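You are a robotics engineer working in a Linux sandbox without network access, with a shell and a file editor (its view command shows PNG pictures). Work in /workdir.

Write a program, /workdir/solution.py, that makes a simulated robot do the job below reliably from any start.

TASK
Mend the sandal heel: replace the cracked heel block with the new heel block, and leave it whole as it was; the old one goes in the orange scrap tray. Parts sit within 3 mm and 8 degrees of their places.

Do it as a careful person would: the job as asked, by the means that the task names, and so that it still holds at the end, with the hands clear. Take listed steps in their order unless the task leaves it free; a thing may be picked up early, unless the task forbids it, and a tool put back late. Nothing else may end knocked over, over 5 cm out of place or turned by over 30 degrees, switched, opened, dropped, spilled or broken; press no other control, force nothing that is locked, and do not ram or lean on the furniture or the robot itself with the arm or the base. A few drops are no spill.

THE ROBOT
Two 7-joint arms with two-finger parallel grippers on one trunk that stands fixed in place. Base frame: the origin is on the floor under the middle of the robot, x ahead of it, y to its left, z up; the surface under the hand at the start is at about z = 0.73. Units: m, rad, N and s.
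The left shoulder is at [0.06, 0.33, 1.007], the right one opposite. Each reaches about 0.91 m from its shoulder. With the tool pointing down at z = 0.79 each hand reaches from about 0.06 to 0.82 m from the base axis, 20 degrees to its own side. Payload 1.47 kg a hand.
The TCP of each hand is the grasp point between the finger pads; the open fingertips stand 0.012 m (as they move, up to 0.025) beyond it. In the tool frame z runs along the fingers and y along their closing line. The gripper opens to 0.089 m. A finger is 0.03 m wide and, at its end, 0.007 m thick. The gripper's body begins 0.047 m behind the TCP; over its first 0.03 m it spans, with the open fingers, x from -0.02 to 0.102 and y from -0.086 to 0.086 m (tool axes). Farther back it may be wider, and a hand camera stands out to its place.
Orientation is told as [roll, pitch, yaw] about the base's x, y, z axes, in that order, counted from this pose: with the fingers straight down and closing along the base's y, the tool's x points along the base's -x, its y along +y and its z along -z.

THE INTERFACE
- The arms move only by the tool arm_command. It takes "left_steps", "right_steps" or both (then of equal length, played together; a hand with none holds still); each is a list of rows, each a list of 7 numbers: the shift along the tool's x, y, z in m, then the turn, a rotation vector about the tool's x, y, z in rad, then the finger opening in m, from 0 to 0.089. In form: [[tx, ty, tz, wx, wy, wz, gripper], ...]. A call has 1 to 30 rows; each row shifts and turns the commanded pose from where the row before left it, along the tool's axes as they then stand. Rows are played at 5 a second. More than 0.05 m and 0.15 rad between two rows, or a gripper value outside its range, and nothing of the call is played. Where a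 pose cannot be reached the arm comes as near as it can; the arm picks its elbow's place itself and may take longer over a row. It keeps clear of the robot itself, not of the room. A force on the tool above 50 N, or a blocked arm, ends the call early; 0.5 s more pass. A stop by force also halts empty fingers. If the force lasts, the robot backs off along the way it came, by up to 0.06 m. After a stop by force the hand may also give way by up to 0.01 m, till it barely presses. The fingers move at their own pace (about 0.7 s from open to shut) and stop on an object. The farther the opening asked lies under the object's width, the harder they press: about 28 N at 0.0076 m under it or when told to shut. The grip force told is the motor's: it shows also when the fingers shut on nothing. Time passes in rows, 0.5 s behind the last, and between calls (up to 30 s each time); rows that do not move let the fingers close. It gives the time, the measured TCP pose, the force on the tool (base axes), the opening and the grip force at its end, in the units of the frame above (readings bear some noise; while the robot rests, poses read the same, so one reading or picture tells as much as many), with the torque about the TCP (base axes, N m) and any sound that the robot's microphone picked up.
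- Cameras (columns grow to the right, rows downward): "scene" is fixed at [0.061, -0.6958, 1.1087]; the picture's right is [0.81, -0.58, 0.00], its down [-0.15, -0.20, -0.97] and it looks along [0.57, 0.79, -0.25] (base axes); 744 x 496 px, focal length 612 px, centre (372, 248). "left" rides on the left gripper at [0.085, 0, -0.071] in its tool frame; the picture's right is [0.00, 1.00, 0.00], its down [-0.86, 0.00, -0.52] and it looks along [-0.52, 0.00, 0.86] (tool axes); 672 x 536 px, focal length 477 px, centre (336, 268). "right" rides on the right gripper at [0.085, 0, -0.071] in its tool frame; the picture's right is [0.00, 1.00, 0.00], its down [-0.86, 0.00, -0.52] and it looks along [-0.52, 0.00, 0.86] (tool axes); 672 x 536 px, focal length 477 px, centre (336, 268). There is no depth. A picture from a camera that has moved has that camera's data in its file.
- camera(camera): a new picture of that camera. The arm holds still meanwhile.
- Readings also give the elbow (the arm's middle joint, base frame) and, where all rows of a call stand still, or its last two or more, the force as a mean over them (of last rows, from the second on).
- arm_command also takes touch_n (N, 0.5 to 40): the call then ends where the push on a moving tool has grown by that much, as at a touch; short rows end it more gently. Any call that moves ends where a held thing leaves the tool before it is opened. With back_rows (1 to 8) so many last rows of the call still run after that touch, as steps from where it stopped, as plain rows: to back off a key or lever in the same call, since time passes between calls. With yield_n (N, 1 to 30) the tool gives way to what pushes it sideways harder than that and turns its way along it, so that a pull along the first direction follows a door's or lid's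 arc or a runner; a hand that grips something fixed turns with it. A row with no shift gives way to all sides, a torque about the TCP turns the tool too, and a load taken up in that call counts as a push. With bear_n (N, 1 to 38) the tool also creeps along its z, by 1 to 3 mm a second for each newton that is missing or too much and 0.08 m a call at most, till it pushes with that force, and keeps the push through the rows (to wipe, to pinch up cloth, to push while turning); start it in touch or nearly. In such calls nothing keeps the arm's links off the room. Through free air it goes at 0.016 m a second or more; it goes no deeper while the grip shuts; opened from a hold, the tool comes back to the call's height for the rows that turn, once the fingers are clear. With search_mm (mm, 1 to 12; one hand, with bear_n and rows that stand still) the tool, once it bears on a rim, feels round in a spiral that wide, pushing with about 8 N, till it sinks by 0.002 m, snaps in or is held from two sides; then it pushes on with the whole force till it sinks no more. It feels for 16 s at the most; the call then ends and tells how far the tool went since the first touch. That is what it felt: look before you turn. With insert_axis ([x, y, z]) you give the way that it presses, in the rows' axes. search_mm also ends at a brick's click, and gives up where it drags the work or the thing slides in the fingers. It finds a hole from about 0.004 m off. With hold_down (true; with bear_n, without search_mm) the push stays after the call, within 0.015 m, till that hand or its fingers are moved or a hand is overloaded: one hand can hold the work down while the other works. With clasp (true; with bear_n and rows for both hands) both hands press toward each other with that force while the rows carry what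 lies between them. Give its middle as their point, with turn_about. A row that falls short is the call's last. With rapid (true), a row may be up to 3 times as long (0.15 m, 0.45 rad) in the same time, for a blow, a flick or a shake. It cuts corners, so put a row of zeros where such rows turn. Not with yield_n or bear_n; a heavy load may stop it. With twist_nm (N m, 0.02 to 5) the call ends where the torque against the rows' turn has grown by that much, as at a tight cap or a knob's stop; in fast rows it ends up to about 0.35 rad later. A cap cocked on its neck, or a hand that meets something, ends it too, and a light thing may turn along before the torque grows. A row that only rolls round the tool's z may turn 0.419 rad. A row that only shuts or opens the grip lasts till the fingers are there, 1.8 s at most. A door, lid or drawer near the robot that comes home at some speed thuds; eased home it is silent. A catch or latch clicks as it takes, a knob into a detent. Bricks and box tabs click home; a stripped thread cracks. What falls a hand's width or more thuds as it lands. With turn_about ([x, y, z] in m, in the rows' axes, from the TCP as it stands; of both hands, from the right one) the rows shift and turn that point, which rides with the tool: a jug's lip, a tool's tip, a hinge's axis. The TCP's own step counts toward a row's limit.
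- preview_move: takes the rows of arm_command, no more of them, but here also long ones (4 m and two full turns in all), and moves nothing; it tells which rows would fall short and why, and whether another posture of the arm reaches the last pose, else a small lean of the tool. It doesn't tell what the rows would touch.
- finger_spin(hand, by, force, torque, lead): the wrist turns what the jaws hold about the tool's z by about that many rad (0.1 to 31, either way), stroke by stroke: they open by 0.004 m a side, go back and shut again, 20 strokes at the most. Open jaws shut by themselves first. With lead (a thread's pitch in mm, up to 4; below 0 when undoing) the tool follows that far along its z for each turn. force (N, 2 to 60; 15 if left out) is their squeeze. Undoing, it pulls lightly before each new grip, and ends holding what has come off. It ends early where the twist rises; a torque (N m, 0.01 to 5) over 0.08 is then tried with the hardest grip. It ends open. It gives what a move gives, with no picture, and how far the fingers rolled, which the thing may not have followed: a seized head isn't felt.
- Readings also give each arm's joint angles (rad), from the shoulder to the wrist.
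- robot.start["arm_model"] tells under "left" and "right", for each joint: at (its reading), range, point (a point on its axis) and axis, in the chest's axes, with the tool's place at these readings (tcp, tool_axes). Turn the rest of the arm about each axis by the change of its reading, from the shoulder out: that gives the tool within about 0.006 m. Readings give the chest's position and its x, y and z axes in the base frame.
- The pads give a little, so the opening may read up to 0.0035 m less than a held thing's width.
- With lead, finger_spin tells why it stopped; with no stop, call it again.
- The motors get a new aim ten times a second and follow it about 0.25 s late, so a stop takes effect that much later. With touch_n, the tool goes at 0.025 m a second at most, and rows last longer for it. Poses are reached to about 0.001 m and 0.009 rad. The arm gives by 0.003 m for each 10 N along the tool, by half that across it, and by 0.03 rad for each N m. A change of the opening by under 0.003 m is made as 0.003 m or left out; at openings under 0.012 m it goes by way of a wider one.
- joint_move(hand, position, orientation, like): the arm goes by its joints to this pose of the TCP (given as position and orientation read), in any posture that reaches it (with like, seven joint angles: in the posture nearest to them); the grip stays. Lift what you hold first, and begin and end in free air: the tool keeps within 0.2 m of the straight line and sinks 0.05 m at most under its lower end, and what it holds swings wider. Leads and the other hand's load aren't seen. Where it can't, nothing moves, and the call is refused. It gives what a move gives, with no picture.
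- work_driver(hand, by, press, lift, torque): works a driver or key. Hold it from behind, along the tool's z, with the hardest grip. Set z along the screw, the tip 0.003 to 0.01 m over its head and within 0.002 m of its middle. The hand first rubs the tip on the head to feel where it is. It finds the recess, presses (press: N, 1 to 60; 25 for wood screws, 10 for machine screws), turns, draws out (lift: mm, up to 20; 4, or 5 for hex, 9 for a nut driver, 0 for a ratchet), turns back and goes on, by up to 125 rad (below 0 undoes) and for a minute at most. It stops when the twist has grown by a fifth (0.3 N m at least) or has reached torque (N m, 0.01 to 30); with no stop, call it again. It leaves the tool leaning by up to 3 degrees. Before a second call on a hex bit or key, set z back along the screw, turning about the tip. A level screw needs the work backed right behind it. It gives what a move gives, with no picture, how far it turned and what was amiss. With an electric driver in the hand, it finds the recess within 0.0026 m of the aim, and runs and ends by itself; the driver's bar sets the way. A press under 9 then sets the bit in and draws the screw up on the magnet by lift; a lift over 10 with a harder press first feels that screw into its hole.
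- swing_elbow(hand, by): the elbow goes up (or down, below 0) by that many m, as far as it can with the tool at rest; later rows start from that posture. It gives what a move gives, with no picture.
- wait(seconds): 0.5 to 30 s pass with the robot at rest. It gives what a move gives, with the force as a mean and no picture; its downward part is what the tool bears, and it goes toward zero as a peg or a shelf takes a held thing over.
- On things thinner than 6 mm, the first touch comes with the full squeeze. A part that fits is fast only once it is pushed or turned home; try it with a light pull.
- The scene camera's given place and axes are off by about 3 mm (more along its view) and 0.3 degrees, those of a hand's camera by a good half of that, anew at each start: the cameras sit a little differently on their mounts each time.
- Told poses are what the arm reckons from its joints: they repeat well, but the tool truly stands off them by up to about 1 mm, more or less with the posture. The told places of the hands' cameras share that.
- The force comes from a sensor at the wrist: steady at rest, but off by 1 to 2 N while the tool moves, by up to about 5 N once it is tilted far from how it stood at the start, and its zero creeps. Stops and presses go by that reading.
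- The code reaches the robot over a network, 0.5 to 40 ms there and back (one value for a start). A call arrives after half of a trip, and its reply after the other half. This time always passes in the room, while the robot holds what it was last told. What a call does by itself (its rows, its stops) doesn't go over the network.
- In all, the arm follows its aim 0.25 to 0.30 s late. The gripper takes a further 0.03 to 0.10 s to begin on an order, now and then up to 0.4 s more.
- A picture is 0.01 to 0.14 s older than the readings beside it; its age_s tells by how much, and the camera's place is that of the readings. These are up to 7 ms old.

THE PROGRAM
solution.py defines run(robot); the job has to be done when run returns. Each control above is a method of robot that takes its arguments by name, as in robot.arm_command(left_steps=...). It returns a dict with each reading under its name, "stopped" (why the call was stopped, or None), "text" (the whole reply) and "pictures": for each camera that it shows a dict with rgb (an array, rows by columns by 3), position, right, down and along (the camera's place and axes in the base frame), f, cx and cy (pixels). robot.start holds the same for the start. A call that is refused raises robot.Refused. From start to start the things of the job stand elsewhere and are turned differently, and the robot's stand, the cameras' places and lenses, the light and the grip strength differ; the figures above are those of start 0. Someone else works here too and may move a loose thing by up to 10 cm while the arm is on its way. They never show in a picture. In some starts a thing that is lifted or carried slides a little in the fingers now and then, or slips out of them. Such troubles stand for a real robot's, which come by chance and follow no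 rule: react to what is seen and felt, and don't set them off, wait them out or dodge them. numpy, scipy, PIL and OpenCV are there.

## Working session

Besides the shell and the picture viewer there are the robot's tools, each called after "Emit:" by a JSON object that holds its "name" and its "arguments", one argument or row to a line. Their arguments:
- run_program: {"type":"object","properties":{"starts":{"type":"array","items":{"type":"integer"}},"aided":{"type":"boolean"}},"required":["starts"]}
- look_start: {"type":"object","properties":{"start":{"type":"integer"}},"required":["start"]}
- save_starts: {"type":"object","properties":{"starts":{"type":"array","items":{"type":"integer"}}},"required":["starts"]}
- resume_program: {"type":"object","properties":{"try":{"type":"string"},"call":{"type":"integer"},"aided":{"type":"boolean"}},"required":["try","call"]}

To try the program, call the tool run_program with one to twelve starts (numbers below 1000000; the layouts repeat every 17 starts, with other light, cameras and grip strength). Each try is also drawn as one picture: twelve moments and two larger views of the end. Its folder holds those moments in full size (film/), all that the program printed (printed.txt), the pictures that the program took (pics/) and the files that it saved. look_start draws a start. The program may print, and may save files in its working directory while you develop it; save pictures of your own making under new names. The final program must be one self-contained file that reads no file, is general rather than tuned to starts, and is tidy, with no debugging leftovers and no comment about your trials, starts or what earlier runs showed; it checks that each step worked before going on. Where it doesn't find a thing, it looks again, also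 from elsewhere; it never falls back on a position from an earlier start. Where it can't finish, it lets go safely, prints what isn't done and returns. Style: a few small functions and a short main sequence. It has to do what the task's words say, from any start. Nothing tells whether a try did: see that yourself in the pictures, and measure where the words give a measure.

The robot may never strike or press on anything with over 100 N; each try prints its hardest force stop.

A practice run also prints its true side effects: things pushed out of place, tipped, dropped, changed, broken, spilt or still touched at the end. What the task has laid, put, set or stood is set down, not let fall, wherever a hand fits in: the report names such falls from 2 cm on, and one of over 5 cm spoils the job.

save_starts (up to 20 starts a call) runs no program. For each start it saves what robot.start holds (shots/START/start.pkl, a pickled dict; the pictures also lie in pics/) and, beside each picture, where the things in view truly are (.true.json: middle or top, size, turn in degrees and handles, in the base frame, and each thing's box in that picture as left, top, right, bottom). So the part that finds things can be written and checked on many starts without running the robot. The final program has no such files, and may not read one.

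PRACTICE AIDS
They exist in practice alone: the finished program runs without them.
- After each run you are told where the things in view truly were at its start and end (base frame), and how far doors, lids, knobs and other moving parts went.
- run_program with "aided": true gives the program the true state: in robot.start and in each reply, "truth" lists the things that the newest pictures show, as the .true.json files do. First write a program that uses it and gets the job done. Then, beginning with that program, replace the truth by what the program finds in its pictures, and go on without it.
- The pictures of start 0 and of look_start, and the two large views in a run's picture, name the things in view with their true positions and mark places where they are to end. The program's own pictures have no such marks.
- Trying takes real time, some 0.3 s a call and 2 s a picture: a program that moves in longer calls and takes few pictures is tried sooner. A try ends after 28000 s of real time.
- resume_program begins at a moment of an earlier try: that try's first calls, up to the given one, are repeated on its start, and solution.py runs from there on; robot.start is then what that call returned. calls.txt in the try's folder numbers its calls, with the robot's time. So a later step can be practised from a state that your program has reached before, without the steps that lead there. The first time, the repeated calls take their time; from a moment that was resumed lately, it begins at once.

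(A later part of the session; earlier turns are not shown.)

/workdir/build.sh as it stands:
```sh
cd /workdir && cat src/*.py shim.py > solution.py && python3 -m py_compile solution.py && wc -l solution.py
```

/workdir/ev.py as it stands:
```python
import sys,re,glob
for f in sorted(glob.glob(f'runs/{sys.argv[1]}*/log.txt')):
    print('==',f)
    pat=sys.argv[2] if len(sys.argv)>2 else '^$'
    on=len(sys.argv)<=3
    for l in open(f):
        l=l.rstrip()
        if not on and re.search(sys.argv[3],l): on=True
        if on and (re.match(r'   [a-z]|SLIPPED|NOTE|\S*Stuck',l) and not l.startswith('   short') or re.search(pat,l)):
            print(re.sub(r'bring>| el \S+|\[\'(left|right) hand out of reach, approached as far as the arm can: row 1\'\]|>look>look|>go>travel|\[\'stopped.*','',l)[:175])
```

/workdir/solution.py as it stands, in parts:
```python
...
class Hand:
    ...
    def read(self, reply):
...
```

```bash
cd /workdir && ls runs/030_start116* ; ls runs/030_start116*/pics | tail -8; python3 ev.py 030_start123 | head -70
```

```text
calls.txt
film
film.png
log.txt
pics
printed.txt
shots.json
solution.py
461_left.json
461_left.png
466_left.json
466_left.png
473_left.json
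473_left.png
476_left.json
476_left.png
== runs/030_start123/log.txt
   calib [660.1 180.8 818.0 | -90.0 -0.0 0.0] [ 0.0003 -0.     -0.0031]
   seat 4 [660.1 181.0 818.9 | -90.0 -0.0 0.0] 0.8754732946566933
NOTE drop [  0. -64.]
SLIPPED tip Slipped()
   sighting tip 1.69 [598.4 185.7 738.7 | -98.5 2.6 17.8]
   grip tip ('left', '[-2.0 -4.2 27.7 | 90.0 -22.9 0.0]', 0.01)
   pick tip [598.8 185.4 738.9 | -98.5 2.6 17.8] 0.9174311863974243
   locate tip [502.0 259.0 731.9 | -90.2 -0.0 0.0] 0.9775959725480442
   seat 3 [659.3 180.8 818.7 | -90.0 -0.0 0.0] 0.8211419445269145
NOTE drop [ 0. 64.]
SLIPPED lift Slipped()
   sighting lift 1.86 [719.9 201.4 742.3 | -45.7 -0.0 0.0]
   grip lift []
   drag lift left [721.8 227.4 770.2 | 75.0 34.4 -11.5] [0.2588 0.9659 0.    ]
SLIPPED lift Slipped()
   sighting lift 1.86 [718.8 202.8 741.6 | -49.1 9.6 -12.9]
   grip lift []
   drag lift left [721.9 228.9 769.5 | 75.0 34.4 -11.5] [0.2588 0.9659 0.    ]
SLIPPED lift Slipped()
   sighting lift 1.85 [720.0 204.5 740.0 | -49.5 8.7 -12.6]
   grip lift []
   drag lift left [726.6 225.5 770.6 | 75.0 22.9 0.0] [0.2588 0.9659 0.    ]
SLIPPED lift Slipped()
   sighting lift 1.83 [720.6 204.6 741.5 | -50.7 8.9 -12.6]
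   grip lift []
   drag lift left [723.6 230.7 769.4 | 75.0 34.4 -11.5] [0.2588 0.9659 0.    ]
SLIPPED lift Slipped()
   sighting lift 1.85 [720.9 205.5 740.9 | -52.7 8.6 -13.0]
   grip lift []
   drag lift left [723.8 231.6 768.8 | 75.0 34.4 -11.5] [0.2588 0.9659 0.    ]
SLIPPED lift Slipped()
   sighting lift 1.86 [720.9 206.0 739.6 | -54.5 7.3 -13.5]
   grip lift []
   drag lift left [727.6 226.9 770.3 | -105.0 -22.9 0.0] [0.2588 0.9659 0.    ]
SLIPPED lift Slipped()
   sighting lift 1.85 [721.7 206.2 739.9 | -53.9 7.5 -13.4]
   grip lift []
   drag lift left [722.7 232.3 768.2 | -90.0 -34.4 0.0] [0. 1. 0.]
SLIPPED lift Slipped()
   sighting lift 1.86 [722.4 207.8 739.5 | -54.2 7.3 -12.4]
   grip lift []
   drag lift left [723.3 233.8 767.8 | -90.0 -34.4 0.0] [0. 1. 0.]
SLIPPED lift Slipped()
   sighting lift 1.9 [724.1 206.4 739.0 | -56.5 -0.0 0.0]
   grip lift []
   drag lift left [724.1 232.3 767.3 | -90.0 -34.4 0.0] [0. 1. 0.]
SLIPPED lift Slipped()
   sighting lift 1.91 [724.2 205.5 740.3 | -61.8 -0.0 0.0]
   grip lift []
   drag lift left [724.2 222.4 772.4 | -0.0 0.0 -11.5] [0. 1. 0.]
SLIPPED lift Slipped()
   sighting lift 1.9 [726.0 207.3 740.4 | -61.2 -0.0 0.0]
   grip lift []
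   drag lift left [726.0 233.2 768.7 | -90.0 -34.4 0.0] [0. 1. 0.]
SLIPPED lift Slipped()
   sighting lift 1.87 [726.2 209.3 740.6 | -62.5 -0.0 0.0]
<run_path>.Stuck: the lift can't be brought to the table
```

```bash
cd /workdir && python3 ev.py 030_start121 | cut -c1-130 | head -80; grep -c "NOTE tray" runs/030_*/log.txt
```

```text
== runs/030_start121/log.txt
   calib [610.2 131.5 817.4 | -90.5 -0.0 0.0] [0.0009 0.0004 0.0009]
   seat 4 [610.1 130.9 817.9 | -90.5 -0.0 0.0] 0.8884177783982485
NOTE drop [-65.  -1.]
SLIPPED tip Slipped()
   sighting tip 1.68 [592.1 194.6 735.7 | -89.2 -1.2 10.5]
   grip tip ('left', '[-1.9 -5.0 27.7 | -150.0 22.9 0.0]', 0.0)
   pick tip [591.0 198.6 736.3 | -92.3 -0.6 10.6] 0.49955372356184435
SLIPPED tip Slipped()
   sighting tip 1.7 [596.8 197.1 730.3 | -88.9 -4.7 11.5]
   seat 3 [610.5 131.6 818.1 | -90.5 -0.0 0.0] 0.8495317119578256
NOTE drop [  0. -70.]
SLIPPED lift Slipped()
   sighting lift 1.53 [585.3 160.5 762.8 | -51.2 -58.4 5.5]
   grip lift ('left', '[12.1 0.0 26.7 | 0.0 11.5 0.0]', 0.0025)
   pick lift [584.5 161.6 763.7 | -53.0 -58.3 7.0] 0.8511081174406071
   locate lift [449.4 210.6 730.0 | -90.2 -0.0 0.0] 0.859461551679305
   seat 2 [610.6 132.2 817.6 | -90.5 -0.0 0.0] 0.9354371911922306
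NOTE drop [-64.  -1.]
SLIPPED trim Slipped()
   sighting trim 1.67 [600.5 191.4 740.4 | -63.9 -0.0 0.0]
   grip trim ('left', '[-0.2 4.0 26.7 | 150.0 11.5 0.0]', 0.0025)
   pick trim [601.7 192.1 742.9 | -65.4 -0.0 0.0] 0.8548652446874004
SLIPPED trim Slipped()
   sighting trim 1.69 [603.1 190.0 740.2 | -65.1 -0.0 0.0]
   grip trim ('left', '[-3.6 6.0 27.6 | 150.0 34.4 0.0]', 0.0)
   pick trim [603.8 191.9 742.2 | -67.8 -0.0 0.0] 0.7727913741159721
SLIPPED trim Slipped()
   sighting trim 1.65 [612.6 186.5 741.0 | -69.3 -0.0 0.0]
   grip trim ('left', '[-3.6 6.0 27.6 | -30.0 -34.4 0.0]', 0.0025)
   drag trim left [629.2 207.2 767.7 | -150.0 -34.4 22.9] [0.866 0.5   0.   ]
SLIPPED trim Slipped()
   sighting trim 1.8 [616.9 194.4 739.2 | -71.7 -0.0 0.0]
   grip trim ('left', '[-0.2 4.0 26.7 | 150.0 11.5 0.0]', 0.01)
   pick trim [619.4 194.1 740.8 | -74.4 -0.0 0.0] 0.6117724171434346
SLIPPED trim Slipped()
   sighting trim 1.24 [630.2 196.2 736.1 | -65.9 -0.0 0.0]
   sighting trim 1.29 [630.3 196.3 735.6 | -67.5 -0.0 0.0]
   sighting trim 1.15 [629.5 197.2 737.9 | -67.9 2.4 -18.4]
   sighting trim 1.46 [629.0 194.1 738.2 | -67.3 -1.8 -17.2]
   grip trim []
   drag trim left [635.6 209.0 768.8 | 120.0 22.9 -0.0] [0.866 0.5   0.   ]
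SLIPPED trim Slipped()
   sighting trim 1.24 [630.5 198.2 738.7 | -61.7 -0.0 0.0]
   sighting trim 1.27 [630.5 197.3 734.3 | -65.8 -0.0 0.0]
   sighting trim 1.78 [627.6 194.9 733.8 | -64.2 -3.2 -16.1]
   grip trim []
   drag trim left [640.6 208.2 765.5 | 122.3 11.2 11.7] [0.866 0.5   0.   ]
SLIPPED trim Slipped()
   sighting trim 1.29 [629.6 198.7 736.7 | -63.3 0.2 -18.3]
   sighting trim 1.21 [630.7 199.3 736.6 | -63.4 2.4 -15.9]
   sighting trim 1.24 [631.5 198.9 733.5 | -63.3 -0.0 0.0]
   sighting trim 1.35 [629.2 199.3 736.9 | -62.5 -0.5 -16.4]
   grip trim []
   drag trim left [642.3 212.5 768.5 | 122.3 11.2 11.7] [0.866 0.5   0.   ]
SLIPPED trim Slipped()
   sighting trim 1.45 [631.2 201.5 735.7 | -61.2 3.0 -18.0]
   sighting trim 1.43 [634.5 202.3 737.8 | -61.6 -0.0 0.0]
   grip trim []
   drag trim left [644.5 214.6 767.3 | 122.3 11.2 11.7] [0.866 0.5   0.   ]
SLIPPED trim Slipped()
   sighting trim 1.6 [633.6 203.8 735.3 | -54.2 -0.0 0.0]
   grip trim ('left', '[1.2 3.2 26.7 | 120.0 11.5 0.0]', 0.015)
   pick trim [635.6 202.1 734.6 | -50.5 -0.0 0.0] 0.5901988975784248
SLIPPED trim Slipped()
   sighting trim 1.32 [644.1 202.1 734.0 | -60.9 -0.0 0.0]
   sighting trim 0.57 [585.9 375.0 741.3 | 53.0 56.9 54.7]
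   sighting trim 1.61 [644.1 202.7 732.5 | -64.4 -0.0 0.0]
   seat 1 [610.5 131.7 817.5 | -90.5 -0.0 0.0] 0.9200866921042077
NOTE drop [ -1. -65.]
SLIPPED old block Slipped()
   sighting old block 1.66 [482.4 121.1 756.2 | -85.0 -1.2 89.4]
   grip old block ('right', '[-2.0 7.7 36.5 | -90.0 -45.8 0.0]', 0.015)
   pick old block [483.2 116.9 752.3 | -85.1 0.0 89.4] 0.9027127541548876
   locate old block [450.8 0.1 730.6 | -0.3 -0.0 0.0] 0.9133612437463151
   grip old block ('right', '[10.0 0.0 34.8 | 180.0 -0.0 0.0]', 0.015)
   pick old block [446.7 2.1 728.4 | -0.2 -0.0 0.0] 0.9113435882180604
   locate old block [560.0 -193.4 733.4 | -180.0 -0.0 0.0] 0.9480122952521648
   grip new block ('left', '[10.0 0.0 34.8 | 0.0 -0.0 0.0]', 0.015)
   pick new block [535.3 260.4 729.8 | 114.3 -0.0 0.0] 0.936412108651173
runs/030_start116/log.txt:0
runs/030_start121/log.txt:0
runs/030_start122/log.txt:0
runs/030_start123/log.txt:0
```

```bash
cd /workdir && grep -n "draw_out" runs/030_start123/log.txt | head -24 | cut -c1-260; echo; grep -n "draw_out" runs/030_start116/log.txt | sed -n 1,40p | cut -c1-260
```

```text
112:98 t155 L pick_up>draw_out>go>go>travel>move 17  [0.7198, 0.2518, 0.9315] [0.201, -0.6, -1.831] F [-0.5, 0.3, -0.7] w 0.0 el 1.2 j7 1.045  
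113:99 t156 L bring>pick_up>draw_out>go>go>travel>raise_elbow 0 {'hand': 'left', 'by': 0.3} [0.7197, 0.2516, 0.9313] [0.201, -0.6, -1.833] F [-0.4, 0.4, -0.5] w 0.0 el 1.2 j7 1.044  ['left hand out of reach, approached as far as the arm can: row 1']
114:100 t157 L pick_up>draw_out>go>go>travel>move 4  [0.7189, 0.2515, 0.813] [0.201, -0.602, -1.833] F [-0.6, 0.4, -0.7] w 0.0 el 1.16 j7 0.901  
115:101 t159 L bring>pick_up>draw_out>move 8 {'touch_n': 4} [0.7216, 0.228, 0.7812] [0.201, -0.6, -1.833] F [-0.2, 0.3, -0.2] w 0.0 el 1.15 j7 0.895  
116:102 t162 L bring>pick_up>draw_out>shift>move 11 {'touch_n': 3} [0.7215, 0.2288, 0.7703] [0.202, -0.599, -1.832] F [1.4, 1.6, -0.2] w 0.0 el 1.14 j7 0.883 STOP:stopped in row 9 (left hand): the force on the tool changed by as much 
117:103 t164 L bring>pick_up>draw_out>press 8 {'bear_n': 3} [0.7216, 0.2287, 0.7702] [0.202, -0.599, -1.832] F [0.5, 2.5, 2.5] w 0.0 el 1.14 j7 0.883  
118:104 t166 L bring>pick_up>draw_out>press 8 {'bear_n': 3} [0.7326, 0.271, 0.7594] [0.201, -0.6, -1.832] F [-0.5, 0.3, -0.4] w 0.0 el 1.12 j7 0.86  
119:105 t167 L bring>pick_up>draw_out>move 2  [0.7309, 0.2948, 0.7925] [0.201, -0.6, -1.832] F [0.0, 0.4, -0.7] w 0.0 el 1.13 j7 0.867  
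132:114 t185 L pick_up>draw_out>go>go>travel>move 18  [0.7208, 0.2531, 0.9306] [0.195, -0.6, -1.831] F [-0.4, 0.2, -0.5] w 0.0 el 1.19 j7 1.052  
133:115 t186 L bring>pick_up>draw_out>go>go>travel>raise_elbow 0 {'hand': 'left', 'by': 0.3} [0.7207, 0.253, 0.9309] [0.197, -0.6, -1.833] F [-0.3, 0.4, -0.6] w 0.0 el 1.19 j7 1.052  ['left hand out of reach, approached as far as the arm can: row 1']
134:116 t188 L pick_up>draw_out>go>go>travel>move 4  [0.7198, 0.253, 0.8126] [0.195, -0.602, -1.832] F [-0.4, 0.5, -0.7] w 0.0 el 1.16 j7 0.909  
135:117 t190 L bring>pick_up>draw_out>move 8 {'touch_n': 4} [0.7228, 0.2287, 0.7809] [0.197, -0.601, -1.834] F [-0.2, 0.4, -0.8] w 0.0 el 1.14 j7 0.908  
136:118 t192 L bring>pick_up>draw_out>shift>move 11 {'touch_n': 3} [0.7224, 0.2299, 0.77] [0.197, -0.601, -1.833] F [0.1, 0.8, -0.1] w 0.0 el 1.14 j7 0.895 STOP:stopped in row 8 (left hand): the force on the tool changed by as much 
137:119 t194 L bring>pick_up>draw_out>press 8 {'bear_n': 3} [0.7228, 0.2299, 0.7697] [0.199, -0.601, -1.834] F [-1.3, 1.8, 4.0] w 0.0 el 1.14 j7 0.894  
138:120 t196 L bring>pick_up>draw_out>press 8 {'bear_n': 3} [0.7338, 0.2726, 0.7588] [0.197, -0.602, -1.833] F [-0.7, 0.3, 0.5] w 0.0 el 1.12 j7 0.871  
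139:121 t197 L bring>pick_up>draw_out>move 2  [0.7311, 0.2961, 0.7902] [0.195, -0.6, -1.831] F [-0.7, 0.6, -0.9] w 0.0 el 1.13 j7 0.876  
152:130 t215 L pick_up>draw_out>go>go>travel>move 18  [0.7301, 0.2408, 0.9294] [0.002, -0.395, -1.831] F [-0.2, 0.3, -0.2] w 0.0 el 1.13 j7 1.257  
153:131 t216 L bring>pick_up>draw_out>go>go>travel>raise_elbow 0 {'hand': 'left', 'by': 0.3} [0.7301, 0.2407, 0.9293] [0.002, -0.395, -1.833] F [-0.2, 0.4, -0.5] w 0.0 el 1.13 j7 1.255  ['left hand out of reach, approached as far as the arm can: row 1']
154:132 t217 L pick_up>draw_out>go>go>travel>move 4  [0.7302, 0.2407, 0.8168] [0.002, -0.396, -1.834] F [-0.6, 0.1, -0.6] w 0.0 el 1.12 j7 1.154  
155:133 t219 L bring>pick_up>draw_out>move 8 {'touch_n': 4} [0.7265, 0.2248, 0.7794] [0.002, -0.395, -1.833] F [-0.3, 0.4, -0.5] w 0.0 el 1.11 j7 1.145  
156:134 t221 L bring>pick_up>draw_out>shift>move 11 {'touch_n': 3} [0.7267, 0.2257, 0.7698] [0.002, -0.395, -1.833] F [-0.2, 0.5, 0.3] w 0.0 el 1.11 j7 1.138 STOP:stopped in row 8 (left hand): the force on the tool changed by as much 
157:135 t223 L bring>pick_up>draw_out>press 8 {'bear_n': 3} [0.7272, 0.2258, 0.7695] [0.005, -0.394, -1.834] F [-0.5, 1.3, 2.7] w 0.0 el 1.11 j7 1.136  
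158:136 t226 L bring>pick_up>draw_out>press 8 {'bear_n': 3} [0.7388, 0.2693, 0.7585] [0.003, -0.394, -1.832] F [0.0, 0.0, -0.5] w 0.0 el 1.08 j7 1.101  
159:137 t226 L bring>pick_up>draw_out>move 2  [0.742, 0.2848, 0.7946] [0.002, -0.402, -1.831] F [-0.4, 0.2, -0.3] w 0.0 el 1.09 j7 1.114  

212:180 t269 L pick_up>draw_out>go>go>travel>move 30  [0.6172, 0.3163, 0.9306] [-0.349, -0.117, -1.119] F [0.2, -0.2, 0.3] w 0.0 el 1.22 j7 1.777  
213:181 t270 L pick_up>draw_out>go>go>travel>move 3  [0.6183, 0.3248, 0.9308] [-0.398, 0.0, -0.787] F [0.1, -0.5, 0.6] w 0.0 el 1.22 j7 2.093  
214:182 t271 L bring>pick_up>draw_out>go>go>travel>raise_elbow 0 {'hand': 'left', 'by': 0.3} [0.6183, 0.3251, 0.9306] [-0.398, 0.002, -0.787] F [0.0, 0.1, 0.5] w 0.0 el 1.22 j7 2.176  ['left hand out of reach, approached as far as the arm can: row 1']
215:183 t272 L pick_up>draw_out>go>go>travel>move 5  [0.6176, 0.3245, 0.809] [-0.401, 0.002, -0.787] F [0.6, -0.2, 0.8] w 0.0 el 1.19 j7 2.105  
216:184 t275 L bring>pick_up>draw_out>move 8 {'touch_n': 4} [0.6063, 0.3134, 0.7715] [-0.401, 0.004, -0.787] F [0.2, -0.2, 0.5] w 0.0 el 1.19 j7 2.091  
217:185 t277 L bring>pick_up>draw_out>shift>move 11 {'touch_n': 3} [0.6065, 0.3138, 0.7618] [-0.401, 0.004, -0.787] F [0.4, -0.1, 0.7] w 0.0 el 1.18 j7 2.086 STOP:stopped in row 7 (left hand): the force on the tool changed by as much 
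218:186 t279 L bring>pick_up>draw_out>press 8 {'bear_n': 3} [0.6069, 0.3139, 0.7617] [-0.401, 0.002, -0.787] F [-0.7, -0.2, 3.0] w 0.0 el 1.18 j7 2.086  
219:187 t281 L bring>pick_up>draw_out>press 8 {'bear_n': 3} [0.5747, 0.3456, 0.7616] [-0.4, 0.002, -0.786] F [1.0, -0.8, 3.1] w 0.0 el 1.2 j7 2.014  
220:188 t282 L bring>pick_up>draw_out>move 2  [0.5857, 0.3569, 0.7984] [-0.4, 0.003, -0.786] F [0.2, -0.1, 0.3] w 0.0 el 1.21 j7 2.026  
282:237 t358 L pick_up>draw_out>go>go>travel>move 18  [0.6658, 0.3249, 0.9307] [0.201, -0.192, -2.654] F [0.6, -0.1, 0.5] w 0.0 el 1.22 j7 0.351  
283:238 t359 L bring>pick_up>draw_out>go>go>travel>raise_elbow 0 {'hand': 'left', 'by': 0.3} [0.666, 0.3243, 0.9306] [0.201, -0.19, -2.658] F [0.6, -0.3, 0.3] w 0.0 el 1.22 j7 0.351  ['left hand out of reach, approached as far as the arm can: row 1']
284:239 t361 L pick_up>draw_out>go>go>travel>move 4  [0.6656, 0.3242, 0.8101] [0.201, -0.192, -2.658] F [0.1, -0.2, -0.3] w 0.0 el 1.2 j7 0.284  
285:240 t363 L bring>pick_up>draw_out>move 9 {'touch_n': 4} [0.6626, 0.3139, 0.7729] [0.201, -0.19, -2.658] F [0.4, 0.0, 0.5] w 0.0 el 1.19 j7 0.279  
286:241 t365 L bring>pick_up>draw_out>shift>move 11 {'touch_n': 3} [0.6632, 0.315, 0.766] [0.201, -0.189, -2.658] F [0.9, -0.3, 1.3] w 0.0 el 1.18 j7 0.274 STOP:stopped in row 7 (left hand): the force on the tool changed by as much 
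287:242 t367 L bring>pick_up>draw_out>press 8 {'bear_n': 3} [0.6633, 0.3151, 0.7657] [0.202, -0.187, -2.658] F [2.1, 0.0, 2.8] w 0.0 el 1.18 j7 0.272  
288:243 t369 L bring>pick_up>draw_out>press 8 {'bear_n': 3} [0.6408, 0.3534, 0.7589] [0.201, -0.19, -2.658] F [0.5, 0.1, 0.1] w 0.0 el 1.19 j7 0.194  
289:244 t370 L bring>pick_up>draw_out>move 2  [0.6437, 0.3642, 0.7975] [0.201, -0.19, -2.658] F [0.3, 0.0, 0.2] w 0.0 el 1.21 j7 0.201  
302:253 t386 L pick_up>draw_out>go>go>travel>move 12  [0.6583, 0.3232, 0.9297] [0.204, -0.201, -2.398] F [0.6, -0.2, 0.4] w 0.0 el 1.24 j7 0.559  
303:254 t387 L bring>pick_up>draw_out>go>go>travel>raise_elbow 0 {'hand': 'left', 'by': 0.3} [0.6583, 0.3229, 0.9299] [0.204, -0.201, -2.398] F [0.3, -0.2, 0.4] w 0.0 el 1.24 j7 0.559  ['left hand out of reach, approached as far as the arm can: row 1']
304:255 t389 L pick_up>draw_out>go>go>travel>move 4  [0.6571, 0.3222, 0.8092] [0.202, -0.203, -2.398] F [0.4, -0.1, 0.3] w 0.0 el 1.21 j7 0.476  
305:256 t391 L bring>pick_up>draw_out>move 9 {'touch_n': 4} [0.658, 0.3112, 0.7719] [0.202, -0.201, -2.398] F [0.4, 0.2, 0.3] w 0.0 el 1.2 j7 0.469  
306:257 t393 L bring>pick_up>draw_out>shift>move 11 {'touch_n': 3} [0.6581, 0.3115, 0.7661] [0.204, -0.199, -2.398] F [0.9, 0.0, 1.1] w 0.0 el 1.2 j7 0.466 STOP:stopped in row 6 (left hand): the force on the tool changed by as much 
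307:258 t395 L bring>pick_up>draw_out>press 8 {'bear_n': 3} [0.658, 0.3117, 0.7657] [0.206, -0.197, -2.398] F [1.5, 0.3, 3.6] w 0.0 el 1.2 j7 0.464  
308:259 t397 L bring>pick_up>draw_out>press 8 {'bear_n': 3} [0.6258, 0.3434, 0.7585] [0.204, -0.201, -2.398] F [0.4, 0.0, 0.3] w 0.0 el 1.21 j7 0.38  
309:260 t398 L bring>pick_up>draw_out>move 2  [0.6263, 0.355, 0.7974] [0.203, -0.201, -2.398] F [0.2, -0.1, 0.2] w 0.0 el 1.23 j7 0.391  
322:269 t414 L pick_up>draw_out>go>go>travel>move 11  [0.6587, 0.3227, 0.9297] [0.202, -0.195, -2.396] F [0.0, -0.2, 0.3] w 0.0 el 1.24 j7 0.557  
323:270 t415 L bring>pick_up>draw_out>go>go>travel>raise_elbow 0 {'hand': 'left', 'by': 0.3} [0.6586, 0.3226, 0.9297] [0.202, -0.195, -2.396] F [0.2, -0.1, 0.3] w 0.0 el 1.24 j7 0.557  ['left hand out of reach, approached as far as the arm can: row 1']
324:271 t417 L pick_up>draw_out>go>go>travel>move 4  [0.659, 0.3228, 0.8107] [0.204, -0.195, -2.398] F [0.1, 0.0, 0.5] w 0.0 el 1.21 j7 0.475  
325:272 t419 L bring>pick_up>draw_out>move 9 {'touch_n': 4} [0.6583, 0.3114, 0.7718] [0.202, -0.195, -2.396] F [0.2, -0.1, 0.2] w 0.0 el 1.2 j7 0.466  
326:273 t421 L bring>pick_up>draw_out>shift>move 11 {'touch_n': 3} [0.6592, 0.3126, 0.7657] [0.202, -0.195, -2.396] F [-0.3, -0.2, 0.8] w 0.0 el 1.2 j7 0.463 STOP:stopped in row 7 (left hand): the force on the tool changed by as much 
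327:274 t423 L bring>pick_up>draw_out>press 8 {'bear_n': 3} [0.6584, 0.3123, 0.7659] [0.204, -0.192, -2.396] F [1.8, 0.2, 2.6] w 0.0 el 1.2 j7 0.461  
328:275 t425 L bring>pick_up>draw_out>press 8 {'bear_n': 3} [0.627, 0.3439, 0.7597] [0.202, -0.195, -2.397] F [0.2, -0.2, 0.2] w 0.0 el 1.21 j7 0.377  
329:276 t426 L bring>pick_up>draw_out>move 2  [0.6263, 0.3544, 0.7977] [0.202, -0.195, -2.397] F [0.1, -0.1, 0.1] w 0.0 el 1.23 j7 0.389  
342:285 t442 L pick_up>draw_out>go>go>travel>move 10  [0.6647, 0.3242, 0.9296] [0.201, -0.196, -2.651] F [0.0, -0.3, 0.6] w 0.0 el 1.23 j7 0.339  
343:286 t443 L bring>pick_up>draw_out>go>go>travel>raise_elbow 0 {'hand': 'left', 'by': 0.3} [0.6644, 0.3245, 0.9294] [0.201, -0.196, -2.651] F [-0.1, -0.4, 0.3] w 0.0 el 1.23 j7 0.339  ['left hand out of reach, approached as far as the arm can: row 1']
344:287 t444 L pick_up>draw_out>go>go>travel>move 4  [0.6652, 0.3247, 0.8104] [0.202, -0.196, -2.651] F [0.0, -0.4, 0.6] w 0.0 el 1.2 j7 0.269  
345:288 t447 L bring>pick_up>draw_out>move 9 {'touch_n': 4} [0.6615, 0.3132, 0.7706] [0.201, -0.197, -2.651] F [-0.3, -0.3, 0.2] w 0.0 el 1.19 j7 0.262  
346:289 t448 L bring>pick_up>draw_out>shift>move 11 {'touch_n': 3} [0.6629, 0.3144, 0.766] [0.201, -0.195, -2.651] F [-0.2, -0.5, 0.6] w 0.0 el 1.18 j7 0.26 STOP:stopped in row 6 (left hand): the force on the tool changed by as much 
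347:290 t450 L bring>pick_up>draw_out>press 8 {'bear_n': 3} [0.6628, 0.3147, 0.7658] [0.201, -0.194, -2.651] F [-0.3, -0.1, 3.2] w 0.0 el 1.18 j7 0.258  
348:291 t453 L bring>pick_up>draw_out>press 8 {'bear_n': 3} [0.6395, 0.3534, 0.7579] [0.201, -0.195, -2.651] F [-0.2, -0.4, 0.1] w 0.0 el 1.19 j7 0.176  
```

```bash
cd /workdir && ./build.sh && cp -r src src_v30 && python3 -c "import ast;ast.parse(open('solution.py').read())" && cat sum.py | head -40
```

```text
1146 solution.py
import sys,re,glob
for f in sorted(sum([glob.glob(f'runs/{r}*/log.txt') for r in sys.argv[1:]],[])):
    o=f.split('/')[1][4:].replace('start','s')+':'
    for l in open(f):
        w=l.split()
        if l.startswith('   held'): o+=' '+w[1][:3]+'('+w[-1][1:4]+')'
        elif l.startswith('   short'): o+='%.0f,'%(float(w[1])*1000)
        elif l.startswith('   sits'): o+='[%s %s]'%(l.split('[')[1].split()[2],w[-1][1:4])
        elif l.startswith('SLIPPED'): o+=' SLIP-'+w[1]
        elif 'heard: snap' in l: o+=' snap'+(re.search(r"bear_n': (\d+)",l) or [0,'?'])[1]
        elif 'heard: pop' in l: o+=' pop'+(re.search(r"touch_n': (\d+)",l) or [0,'?'])[1]
        elif l.startswith('   top'): o+=' top%.1f'%(float(w[1])*1000)
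        elif l.startswith('NOTE'): o+=' '+l[5:].strip()
        elif re.match(r'[\w<>.]*(Stuck|Error|Refused)',l): o+=' '+l.strip()[:90]
    print(o)
```

Emit:
{"name": "run_program", "arguments": {
  "starts": [124,125,126,127,128,129,130,131,132,133,134,135],
  "aided": true
}}

```text
start 124: the program ran to its end; ended at 437 s after 288 calls; force stops 0; side effects: none; picture: runs/031_start124/film.png
truly, at the start (base frame, m): new heel block middle [0.712, 0.158, 0.743], turned 101.0 degrees; heel trim middle [0.61, 0.132, 0.848], turned -90.0 degrees; heel lift middle [0.61, 0.132, 0.856], turned -90.0 degrees; heel tip middle [0.61, 0.132, 0.865], turned -90.0 degrees; cracked heel block middle [0.61, 0.132, 0.831], turned -90.0 degrees; orange scrap tray top [0.57, -0.195, 0.734], turned -90.0 degrees; letter i slug middle [0.53, 0.355, 0.742], turned -90.0 degrees; lasted sandal middle [0.61, 0.042, 0.804], turned -90.0 degrees; figure seven slug middle [0.53, 0.405, 0.742], turned -90.0 degrees; scrap tray middle [0.57, -0.195, 0.745], turned -90.0 degrees; letter l slug middle [0.59, 0.355, 0.742], turned -90.0 degrees
truly, at the end (base frame, m): new heel block middle [0.611, 0.132, 0.831], turned -90.0 degrees; heel trim middle [0.611, 0.132, 0.848], turned -90.0 degrees; heel lift middle [0.61, 0.132, 0.856], turned -90.0 degrees; heel tip middle [0.61, 0.133, 0.865], turned -89.0 degrees; cracked heel block middle [0.564, -0.192, 0.747], turned -180.0 degrees; orange scrap tray top [0.57, -0.195, 0.734], turned -90.0 degrees; figure seven slug middle [0.53, 0.405, 0.742], turned -90.0 degrees; letter i slug middle [0.53, 0.355, 0.742], turned -90.0 degrees; keeper plate middle [0.525, 0.547, 0.734], turned -90.0 degrees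; letter r slug middle [0.59, 0.405, 0.742], turned -90.0 degrees; letter l slug middle [0.59, 0.355, 0.742], turned -90.0 degrees; thumb nut middle [0.655, 0.41, 0.738], turned 180.0 degrees; type holder middle [0.671, 0.547, 0.753], turned -90.0 degrees; thumb nut middle [0.655, 0.35, 0.738], turned 180.0 degrees; scrap tray middle [0.57, -0.195, 0.745], turned -90.0 degrees

start 125: the program ran to its end; ended at 370 s after 250 calls; force stops 0; side effects: none; picture: runs/031_start125/film.png
truly, at the start (base frame, m): new heel block middle [0.603, 0.241, 0.743], turned -50.0 degrees; heel trim middle [0.61, 0.132, 0.848], turned -90.0 degrees; heel lift middle [0.61, 0.132, 0.856], turned -90.0 degrees; heel tip middle [0.61, 0.132, 0.865], turned -90.0 degrees; cracked heel block middle [0.61, 0.132, 0.831], turned -90.0 degrees; orange scrap tray top [0.57, -0.195, 0.734], turned -90.0 degrees; lasted sandal middle [0.61, 0.042, 0.804], turned -90.0 degrees; scrap tray middle [0.57, -0.195, 0.745], turned -90.0 degrees; heeling cradle middle [0.61, 0.045, 0.777], turned -90.0 degrees
truly, at the end (base frame, m): new heel block middle [0.61, 0.132, 0.831], turned -90.0 degrees; heel trim middle [0.61, 0.133, 0.848], turned -90.0 degrees; heel lift middle [0.61, 0.133, 0.856], turned -90.0 degrees; heel tip middle [0.61, 0.133, 0.865], turned -90.0 degrees; cracked heel block middle [0.559, -0.192, 0.747], turned 0.0 degrees; figure seven slug middle [0.53, 0.405, 0.742], turned -90.0 degrees; letter i slug middle [0.53, 0.355, 0.742], turned -90.0 degrees; keeper plate middle [0.525, 0.547, 0.734], turned -90.0 degrees; letter r slug middle [0.59, 0.405, 0.742], turned -90.0 degrees; letter l slug middle [0.59, 0.355, 0.742], turned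 -90.0 degrees; thumb nut middle [0.655, 0.41, 0.738], turned 180.0 degrees; type holder middle [0.671, 0.547, 0.753], turned -90.0 degrees; thumb nut middle [0.655, 0.35, 0.738], turned 180.0 degrees; scrap tray middle [0.57, -0.195, 0.745], turned -90.0 degrees

start 126: the program ran to its end; ended at 367 s after 252 calls; force stops 0; side effects: none; picture: runs/031_start126/film.png
truly, at the start (base frame, m): new heel block middle [0.587, 0.244, 0.743], turned 75.0 degrees; heel trim middle [0.61, 0.132, 0.848], turned -90.0 degrees; heel lift middle [0.61, 0.132, 0.856], turned -90.0 degrees; heel tip middle [0.61, 0.132, 0.865], turned -90.0 degrees; cracked heel block middle [0.61, 0.132, 0.831], turned -90.0 degrees; orange scrap tray top [0.57, -0.195, 0.734], turned -90.0 degrees; lasted sandal middle [0.61, 0.042, 0.804], turned -90.0 degrees; scrap tray middle [0.57, -0.195, 0.745], turned -90.0 degrees; letter i slug middle [0.53, 0.355, 0.742], turned -90.0 degrees; figure seven slug middle [0.53, 0.405, 0.742], turned -90.0 degrees; letter l slug middle [0.59, 0.355, 0.742], turned -90.0 degrees; heeling cradle middle [0.61, 0.045, 0.777], turned -90.0 degrees; letter r slug middle [0.59, 0.405, 0.742], turned -90.0 degrees
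truly, at the end (base frame, m): new heel block middle [0.61, 0.133, 0.831], turned -90.0 degrees; heel trim middle [0.61, 0.133, 0.848], turned -90.0 degrees; heel lift middle [0.61, 0.133, 0.856], turned -90.0 degrees; heel tip middle [0.61, 0.133, 0.865], turned -89.0 degrees; cracked heel block middle [0.56, -0.197, 0.747], turned 0.0 degrees; figure seven slug middle [0.53, 0.405, 0.742], turned -90.0 degrees; letter i slug middle [0.53, 0.355, 0.742], turned -90.0 degrees; keeper plate middle [0.525, 0.547, 0.734], turned -90.0 degrees; letter r slug middle [0.59, 0.405, 0.742], turned -90.0 degrees; letter l slug middle [0.59, 0.355, 0.742], turned -90.0 degrees; thumb nut middle [0.655, 0.41, 0.738], turned 180.0 degrees; type holder middle [0.671, 0.547, 0.753], turned -90.0 degrees; thumb nut middle [0.655, 0.35, 0.738], turned 180.0 degrees; scrap tray middle [0.57, -0.195, 0.745], turned -90.0 degrees

start 127: the program ran to its end; ended at 379 s after 258 calls; force stops 0; side effects: none; picture: runs/031_start127/film.png
truly, at the start (base frame, m): new heel block middle [0.461, 0.21, 0.743], turned 138.0 degrees; heel trim middle [0.61, 0.132, 0.848], turned -90.0 degrees; heel lift middle [0.61, 0.132, 0.856], turned -90.0 degrees; heel tip middle [0.61, 0.132, 0.865], turned -90.0 degrees; cracked heel block middle [0.61, 0.132, 0.831], turned -90.0 degrees; orange scrap tray top [0.57, -0.195, 0.734], turned -90.0 degrees; letter i slug middle [0.53, 0.355, 0.742], turned -90.0 degrees; figure seven slug middle [0.53, 0.405, 0.742], turned -90.0 degrees; lasted sandal middle [0.61, 0.042, 0.804], turned -90.0 degrees; letter l slug middle [0.59, 0.355, 0.742], turned -90.0 degrees; scrap tray middle [0.57, -0.195, 0.745], turned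 -90.0 degrees; letter r slug middle [0.59, 0.405, 0.742], turned -90.0 degrees; heeling cradle middle [0.61, 0.045, 0.777], turned -90.0 degrees; thumb nut middle [0.655, 0.35, 0.738], turned 180.0 degrees; thumb nut middle [0.655, 0.41, 0.738], turned 180.0 degrees
truly, at the end (base frame, m): new heel block middle [0.61, 0.132, 0.831], turned -90.0 degrees; heel trim middle [0.61, 0.132, 0.848], turned -90.0 degrees; heel lift middle [0.611, 0.133, 0.856], turned -90.0 degrees; heel tip middle [0.611, 0.133, 0.865], turned -89.0 degrees; cracked heel block middle [0.567, -0.195, 0.747], turned 180.0 degrees; figure seven slug middle [0.53, 0.405, 0.742], turned -90.0 degrees; letter i slug middle [0.53, 0.355, 0.742], turned -90.0 degrees; keeper plate middle [0.525, 0.547, 0.734], turned -90.0 degrees; letter r slug middle [0.59, 0.405, 0.742], turned -90.0 degrees; letter l slug middle [0.59, 0.355, 0.742], turned -90.0 degrees; thumb nut middle [0.655, 0.41, 0.738], turned 180.0 degrees; type holder middle [0.671, 0.547, 0.753], turned -90.0 degrees; thumb nut middle [0.655, 0.35, 0.738], turned 180.0 degrees; scrap tray middle [0.57, -0.195, 0.745], turned -90.0 degrees

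start 128: the program ran to its end; ended at 402 s after 269 calls; force stops 0; side effects: none; picture: runs/031_start128/film.png
truly, at the start (base frame, m): new heel block middle [0.687, 0.283, 0.743], turned -101.0 degrees; heel trim middle [0.71, 0.182, 0.848], turned -90.0 degrees; heel lift middle [0.71, 0.182, 0.856], turned -90.0 degrees; heel tip middle [0.71, 0.182, 0.865], turned -90.0 degrees; cracked heel block middle [0.71, 0.182, 0.831], turned -90.0 degrees; orange scrap tray top [0.67, -0.145, 0.734], turned -90.0 degrees; lasted sandal middle [0.71, 0.092, 0.804], turned -90.0 degrees
truly, at the end (base frame, m): new heel block middle [0.71, 0.182, 0.831], turned -91.0 degrees; heel trim middle [0.71, 0.182, 0.848], turned -90.0 degrees; heel lift middle [0.71, 0.183, 0.856], turned -91.0 degrees; heel tip middle [0.71, 0.183, 0.865], turned -89.0 degrees; cracked heel block middle [0.653, -0.142, 0.747], turned 0.0 degrees; letter i slug middle [0.63, 0.405, 0.742], turned -90.0 degrees; figure seven slug middle [0.63, 0.455, 0.742], turned -90.0 degrees; letter l slug middle [0.69, 0.405, 0.742], turned -90.0 degrees; letter r slug middle [0.69, 0.455, 0.742], turned -90.0 degrees; keeper plate middle [0.625, 0.597, 0.734], turned -90.0 degrees; thumb nut middle [0.755, 0.4, 0.738], turned 180.0 degrees; thumb nut middle [0.755, 0.46, 0.738], turned 180.0 degrees

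start 129: the program ran to its end; ended at 439 s after 292 calls; force stops 0; side effects: none; picture: runs/031_start129/film.png
truly, at the start (base frame, m): new heel block middle [0.483, 0.226, 0.743], turned 138.0 degrees; heel trim middle [0.66, 0.083, 0.848], turned -90.0 degrees; heel lift middle [0.66, 0.083, 0.856], turned -90.0 degrees; heel tip middle [0.66, 0.083, 0.865], turned -90.0 degrees; cracked heel block middle [0.66, 0.082, 0.831], turned -90.0 degrees; orange scrap tray top [0.62, -0.245, 0.734], turned -90.0 degrees; lasted sandal middle [0.66, -0.008, 0.804], turned -90.0 degrees; letter i slug middle [0.58, 0.305, 0.742], turned -90.0 degrees; scrap tray middle [0.62, -0.245, 0.745], turned -90.0 degrees; heeling cradle middle [0.66, -0.005, 0.777], turned -90.0 degrees; figure seven slug middle [0.58, 0.355, 0.742], turned -90.0 degrees; letter l slug middle [0.64, 0.305, 0.742], turned -90.0 degrees; letter r slug middle [0.64, 0.355, 0.742], turned -90.0 degrees; thumb nut middle [0.705, 0.3, 0.738], turned -180.0 degrees
truly, at the end (base frame, m): new heel block middle [0.66, 0.083, 0.831], turned -91.0 degrees; heel trim middle [0.661, 0.083, 0.848], turned -90.0 degrees; heel lift middle [0.66, 0.083, 0.856], turned -91.0 degrees; heel tip middle [0.66, 0.083, 0.865], turned -89.0 degrees; cracked heel block middle [0.614, -0.244, 0.747], turned -180.0 degrees; figure seven slug middle [0.58, 0.355, 0.742], turned -90.0 degrees; keeper plate middle [0.575, 0.497, 0.734], turned -90.0 degrees; letter i slug middle [0.58, 0.305, 0.742], turned -90.0 degrees; letter r slug middle [0.64, 0.355, 0.742], turned -90.0 degrees; letter l slug middle [0.64, 0.305, 0.742], turned -90.0 degrees; scrap tray middle [0.62, -0.245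, 0.745], turned -90.0 degrees; type holder middle [0.721, 0.497, 0.753], turned -90.0 degrees; thumb nut middle [0.705, 0.36, 0.738], turned -180.0 degrees; thumb nut middle [0.705, 0.3, 0.738], turned -180.0 degrees

start 130: the program ran to its end; ended at 360 s after 254 calls; force stops 0; side effects: none; picture: runs/031_start130/film.png
truly, at the start (base frame, m): new heel block middle [0.467, 0.077, 0.743], turned -134.0 degrees; heel trim middle [0.61, 0.132, 0.848], turned -90.0 degrees; heel lift middle [0.61, 0.132, 0.856], turned -90.0 degrees; heel tip middle [0.61, 0.132, 0.865], turned -90.0 degrees; cracked heel block middle [0.61, 0.132, 0.831], turned -90.0 degrees; orange scrap tray top [0.57, -0.195, 0.734], turned -90.0 degrees; lasted sandal middle [0.61, 0.042, 0.804], turned -90.0 degrees; letter i slug middle [0.53, 0.355, 0.742], turned -90.0 degrees; letter l slug middle [0.59, 0.355, 0.742], turned -90.0 degrees; figure seven slug middle [0.53, 0.405, 0.742], turned -90.0 degrees; heeling cradle middle [0.61, 0.045, 0.777], turned -90.0 degrees; letter r slug middle [0.59, 0.405, 0.742], turned -90.0 degrees; thumb nut middle [0.655, 0.35, 0.738], turned 180.0 degrees; scrap tray middle [0.57, -0.195, 0.745], turned -90.0 degrees; thumb nut middle [0.655, 0.41, 0.738], turned 180.0 degrees
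truly, at the end (base frame, m): new heel block middle [0.609, 0.133, 0.831], turned -90.0 degrees; heel trim middle [0.61, 0.133, 0.848], turned -90.0 degrees; heel lift middle [0.61, 0.133, 0.856], turned -90.0 degrees; heel tip middle [0.61, 0.133, 0.865], turned -89.0 degrees; cracked heel block middle [0.561, -0.197, 0.747], turned 0.0 degrees; orange scrap tray top [0.57, -0.195, 0.734], turned -90.0 degrees; figure seven slug middle [0.53, 0.405, 0.742], turned -90.0 degrees; letter i slug middle [0.53, 0.355, 0.742], turned -90.0 degrees; keeper plate middle [0.525, 0.547, 0.734], turned -90.0 degrees; letter r slug middle [0.59, 0.405, 0.742], turned -90.0 degrees; letter l slug middle [0.59, 0.355, 0.742], turned -90.0 degrees; thumb nut middle [0.655, 0.41, 0.738], turned 180.0 degrees; type holder middle [0.671, 0.547, 0.753], turned -90.0 degrees; thumb nut middle [0.655, 0.35, 0.738], turned 180.0 degrees; scrap tray middle [0.57, -0.195, 0.745], turned -90.0 degrees

start 131: the program ran to its end; ended at 467 s after 311 calls; force stops 0; side effects: none; picture: runs/031_start131/film.png
truly, at the start (base frame, m): new heel block middle [0.475, 0.173, 0.743], turned 63.0 degrees; heel trim middle [0.66, 0.183, 0.848], turned -90.0 degrees; heel lift middle [0.66, 0.183, 0.856], turned -90.0 degrees; heel tip middle [0.66, 0.183, 0.865], turned -90.0 degrees; cracked heel block middle [0.66, 0.182, 0.831], turned -90.0 degrees; orange scrap tray top [0.62, -0.145, 0.734], turned -90.0 degrees; scrap tray middle [0.62, -0.145, 0.745], turned -90.0 degrees; lasted sandal middle [0.66, 0.092, 0.804], turned -90.0 degrees; heeling cradle middle [0.66, 0.095, 0.777], turned -90.0 degrees; letter i slug middle [0.58, 0.405, 0.742], turned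 -90.0 degrees; figure seven slug middle [0.58, 0.455, 0.742], turned -90.0 degrees; letter l slug middle [0.64, 0.405, 0.742], turned -90.0 degrees
truly, at the end (base frame, m): new heel block middle [0.66, 0.183, 0.831], turned -90.0 degrees; heel trim middle [0.66, 0.183, 0.848], turned -90.0 degrees; heel lift middle [0.66, 0.183, 0.856], turned -90.0 degrees; heel tip middle [0.66, 0.183, 0.865], turned -89.0 degrees; cracked heel block middle [0.606, -0.144, 0.747], turned 0.0 degrees; letter i slug middle [0.58, 0.405, 0.742], turned -90.0 degrees; figure seven slug middle [0.58, 0.455, 0.742], turned -90.0 degrees; letter l slug middle [0.64, 0.405, 0.742], turned -90.0 degrees; letter r slug middle [0.64, 0.455, 0.742], turned -90.0 degrees; keeper plate middle [0.575, 0.597, 0.734], turned -90.0 degrees; thumb nut middle [0.705, 0.4, 0.738], turned -180.0 degrees; thumb nut middle [0.705, 0.46, 0.738], turned -180.0 degrees; type holder middle [0.721, 0.597, 0.753], turned -90.0 degrees; scrap tray middle [0.62, -0.145, 0.745], turned -90.0 degrees

start 132: the program ran to its end; ended at 448 s after 299 calls; force stops 0; side effects: none; picture: runs/031_start132/film.png
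truly, at the start (base frame, m): new heel block middle [0.486, 0.187, 0.743], turned 141.0 degrees; heel trim middle [0.66, 0.183, 0.848], turned -90.0 degrees; heel lift middle [0.66, 0.183, 0.856], turned -90.0 degrees; heel tip middle [0.66, 0.183, 0.865], turned -90.0 degrees; cracked heel block middle [0.66, 0.182, 0.831], turned -90.0 degrees; orange scrap tray top [0.62, -0.145, 0.734], turned -90.0 degrees; scrap tray middle [0.62, -0.145, 0.745], turned -90.0 degrees; lasted sandal middle [0.66, 0.092, 0.804], turned -90.0 degrees; letter i slug middle [0.58, 0.405, 0.742], turned -90.0 degrees; figure seven slug middle [0.58, 0.455, 0.742], turned -90.0 degrees; letter l slug middle [0.64, 0.405, 0.742], turned -90.0 degrees; heeling cradle middle [0.66, 0.095, 0.777], turned -90.0 degrees; letter r slug middle [0.64, 0.455, 0.742], turned -90.0 degrees; thumb nut middle [0.705, 0.4, 0.738], turned -180.0 degrees; keeper plate middle [0.575, 0.597, 0.734], turned -90.0 degrees
truly, at the end (base frame, m): new heel block middle [0.66, 0.183, 0.831], turned -90.0 degrees; heel trim middle [0.66, 0.183, 0.848], turned -90.0 degrees; heel lift middle [0.66, 0.183, 0.856], turned -90.0 degrees; heel tip middle [0.66, 0.183, 0.865], turned -89.0 degrees; cracked heel block middle [0.613, -0.144, 0.747], turned 0.0 degrees; orange scrap tray top [0.62, -0.145, 0.734], turned -90.0 degrees; letter i slug middle [0.58, 0.405, 0.742], turned -90.0 degrees; figure seven slug middle [0.58, 0.455, 0.742], turned -90.0 degrees; letter l slug middle [0.64, 0.405, 0.742], turned -90.0 degrees; letter r slug middle [0.64, 0.455, 0.742], turned -90.0 degrees; keeper plate middle [0.575, 0.597, 0.734], turned -90.0 degrees; thumb nut middle [0.705, 0.4, 0.738], turned -180.0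 degrees; thumb nut middle [0.705, 0.46, 0.738], turned -180.0 degrees; type holder middle [0.721, 0.597, 0.753], turned -90.0 degrees; scrap tray middle [0.62, -0.145, 0.745], turned -90.0 degrees; letter a slug middle [0.58, 0.74, 0.742], turned -90.0 degrees

start 133: the program ran to its end; ended at 320 s after 229 calls; force stops 0; side effects: none; picture: runs/031_start133/film.png
truly, at the start (base frame, m): new heel block middle [0.497, 0.208, 0.743], turned -99.0 degrees; heel trim middle [0.61, 0.232, 0.848], turned -90.0 degrees; heel lift middle [0.61, 0.232, 0.856], turned -90.0 degrees; heel tip middle [0.61, 0.232, 0.865], turned -90.0 degrees; cracked heel block middle [0.61, 0.232, 0.831], turned -90.0 degrees; orange scrap tray top [0.57, -0.095, 0.734], turned -90.0 degrees; lasted sandal middle [0.61, 0.142, 0.804], turned -90.0 degrees; scrap tray middle [0.57, -0.095, 0.745], turned -90.0 degrees; letter i slug middle [0.53, 0.455, 0.742], turned -90.0 degrees; heeling cradle middle [0.61, 0.145, 0.777], turned -90.0 degrees; letter l slug middle [0.59, 0.455, 0.742], turned -90.0 degrees; figure seven slug middle [0.53, 0.505, 0.742], turned -90.0 degrees
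truly, at the end (base frame, m): new heel block middle [0.61, 0.233, 0.831], turned -90.0 degrees; heel trim middle [0.61, 0.233, 0.848], turned -90.0 degrees; heel lift middle [0.61, 0.233, 0.856], turned -90.0 degrees; heel tip middle [0.61, 0.233, 0.865], turned -89.0 degrees; cracked heel block middle [0.562, -0.096, 0.747], turned 0.0 degrees; letter i slug middle [0.53, 0.455, 0.742], turned -90.0 degrees; figure seven slug middle [0.53, 0.505, 0.742], turned -90.0 degrees; letter l slug middle [0.59, 0.455, 0.742], turned -90.0 degrees; letter r slug middle [0.59, 0.505, 0.742], turned -90.0 degrees; thumb nut middle [0.655, 0.45, 0.738], turned 180.0 degrees; keeper plate middle [0.525, 0.647, 0.734], turned -90.0 degrees; thumb nut middle [0.655, 0.51, 0.738], turned 180.0 degrees; lasted sandal middle [0.611, 0.143, 0.804], turned -90.0 degrees; type holder middle [0.671, 0.647, 0.753], turned -90.0 degrees; heeling cradle middle [0.61, 0.145, 0.777], turned -90.0 degrees

start 134: the program ran to its end; ended at 606 s after 384 calls; force stops 0; side effects: none; picture: runs/031_start134/film.png
truly, at the start (base frame, m): new heel block middle [0.592, 0.219, 0.743], turned -90.0 degrees; heel trim middle [0.61, 0.132, 0.848], turned -90.0 degrees; heel lift middle [0.61, 0.132, 0.856], turned -90.0 degrees; heel tip middle [0.61, 0.132, 0.865], turned -90.0 degrees; cracked heel block middle [0.61, 0.132, 0.831], turned -90.0 degrees; orange scrap tray top [0.57, -0.195, 0.734], turned -90.0 degrees; lasted sandal middle [0.61, 0.042, 0.804], turned -90.0 degrees; letter i slug middle [0.53, 0.355, 0.742], turned -90.0 degrees; figure seven slug middle [0.53, 0.405, 0.742], turned -90.0 degrees; letter l slug middle [0.59, 0.355, 0.742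], turned -90.0 degrees; letter r slug middle [0.59, 0.405, 0.742], turned -90.0 degrees; heeling cradle middle [0.61, 0.045, 0.777], turned -90.0 degrees; thumb nut middle [0.655, 0.35, 0.738], turned 180.0 degrees; scrap tray middle [0.57, -0.195, 0.745], turned -90.0 degrees; thumb nut middle [0.655, 0.41, 0.738], turned 180.0 degrees
truly, at the end (base frame, m): new heel block middle [0.611, 0.132, 0.831], turned -90.0 degrees; heel trim middle [0.61, 0.132, 0.848], turned -90.0 degrees; heel lift middle [0.611, 0.133, 0.856], turned -90.0 degrees; heel tip middle [0.611, 0.133, 0.865], turned -88.0 degrees; cracked heel block middle [0.559, -0.2, 0.747], turned 89.0 degrees; orange scrap tray top [0.57, -0.195, 0.734], turned -90.0 degrees; figure seven slug middle [0.53, 0.405, 0.742], turned -90.0 degrees; letter i slug middle [0.53, 0.355, 0.742], turned -90.0 degrees; keeper plate middle [0.525, 0.547, 0.734], turned -90.0 degrees; letter r slug middle [0.59, 0.405, 0.742], turned -90.0 degrees; letter l slug middle [0.59, 0.355, 0.742], turned -90.0 degrees; thumb nut middle [0.655, 0.41, 0.738], turned 180.0 degrees; type holder middle [0.671, 0.547, 0.753], turned -90.0 degrees; thumb nut middle [0.655, 0.35, 0.738], turned 180.0 degrees; scrap tray middle [0.57, -0.195, 0.745], turned -90.0 degrees

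start 135: the program ran to its end; ended at 400 s after 276 calls; force stops 0; side effects: none; picture: runs/031_start135/film.png
truly, at the start (base frame, m): new heel block middle [0.65, 0.316, 0.743], turned -62.0 degrees; heel trim middle [0.71, 0.183, 0.848], turned -90.0 degrees; heel lift middle [0.71, 0.183, 0.856], turned -90.0 degrees; heel tip middle [0.71, 0.183, 0.865], turned -90.0 degrees; cracked heel block middle [0.71, 0.182, 0.831], turned -90.0 degrees; orange scrap tray top [0.67, -0.145, 0.734], turned -90.0 degrees; scrap tray middle [0.67, -0.145, 0.745], turned -90.0 degrees; lasted sandal middle [0.71, 0.092, 0.804], turned -90.0 degrees; letter i slug middle [0.63, 0.405, 0.742], turned -90.0 degrees
truly, at the end (base frame, m): new heel block middle [0.71, 0.183, 0.831], turned -90.0 degrees; heel trim middle [0.71, 0.183, 0.848], turned -90.0 degrees; heel lift middle [0.71, 0.183, 0.856], turned -90.0 degrees; heel tip middle [0.71, 0.183, 0.865], turned -90.0 degrees; cracked heel block middle [0.66, -0.147, 0.747], turned 0.0 degrees; letter i slug middle [0.63, 0.405, 0.742], turned -90.0 degrees; figure seven slug middle [0.63, 0.455, 0.742], turned -90.0 degrees; letter l slug middle [0.69, 0.405, 0.742], turned -90.0 degrees; letter r slug middle [0.69, 0.455, 0.742], turned -90.0 degrees; keeper plate middle [0.625, 0.597, 0.734], turned -90.0 degrees; thumb nut middle [0.755, 0.4, 0.738], turned -180.0 degrees; thumb nut middle [0.755, 0.46, 0.738], turned -180.0 degrees
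```

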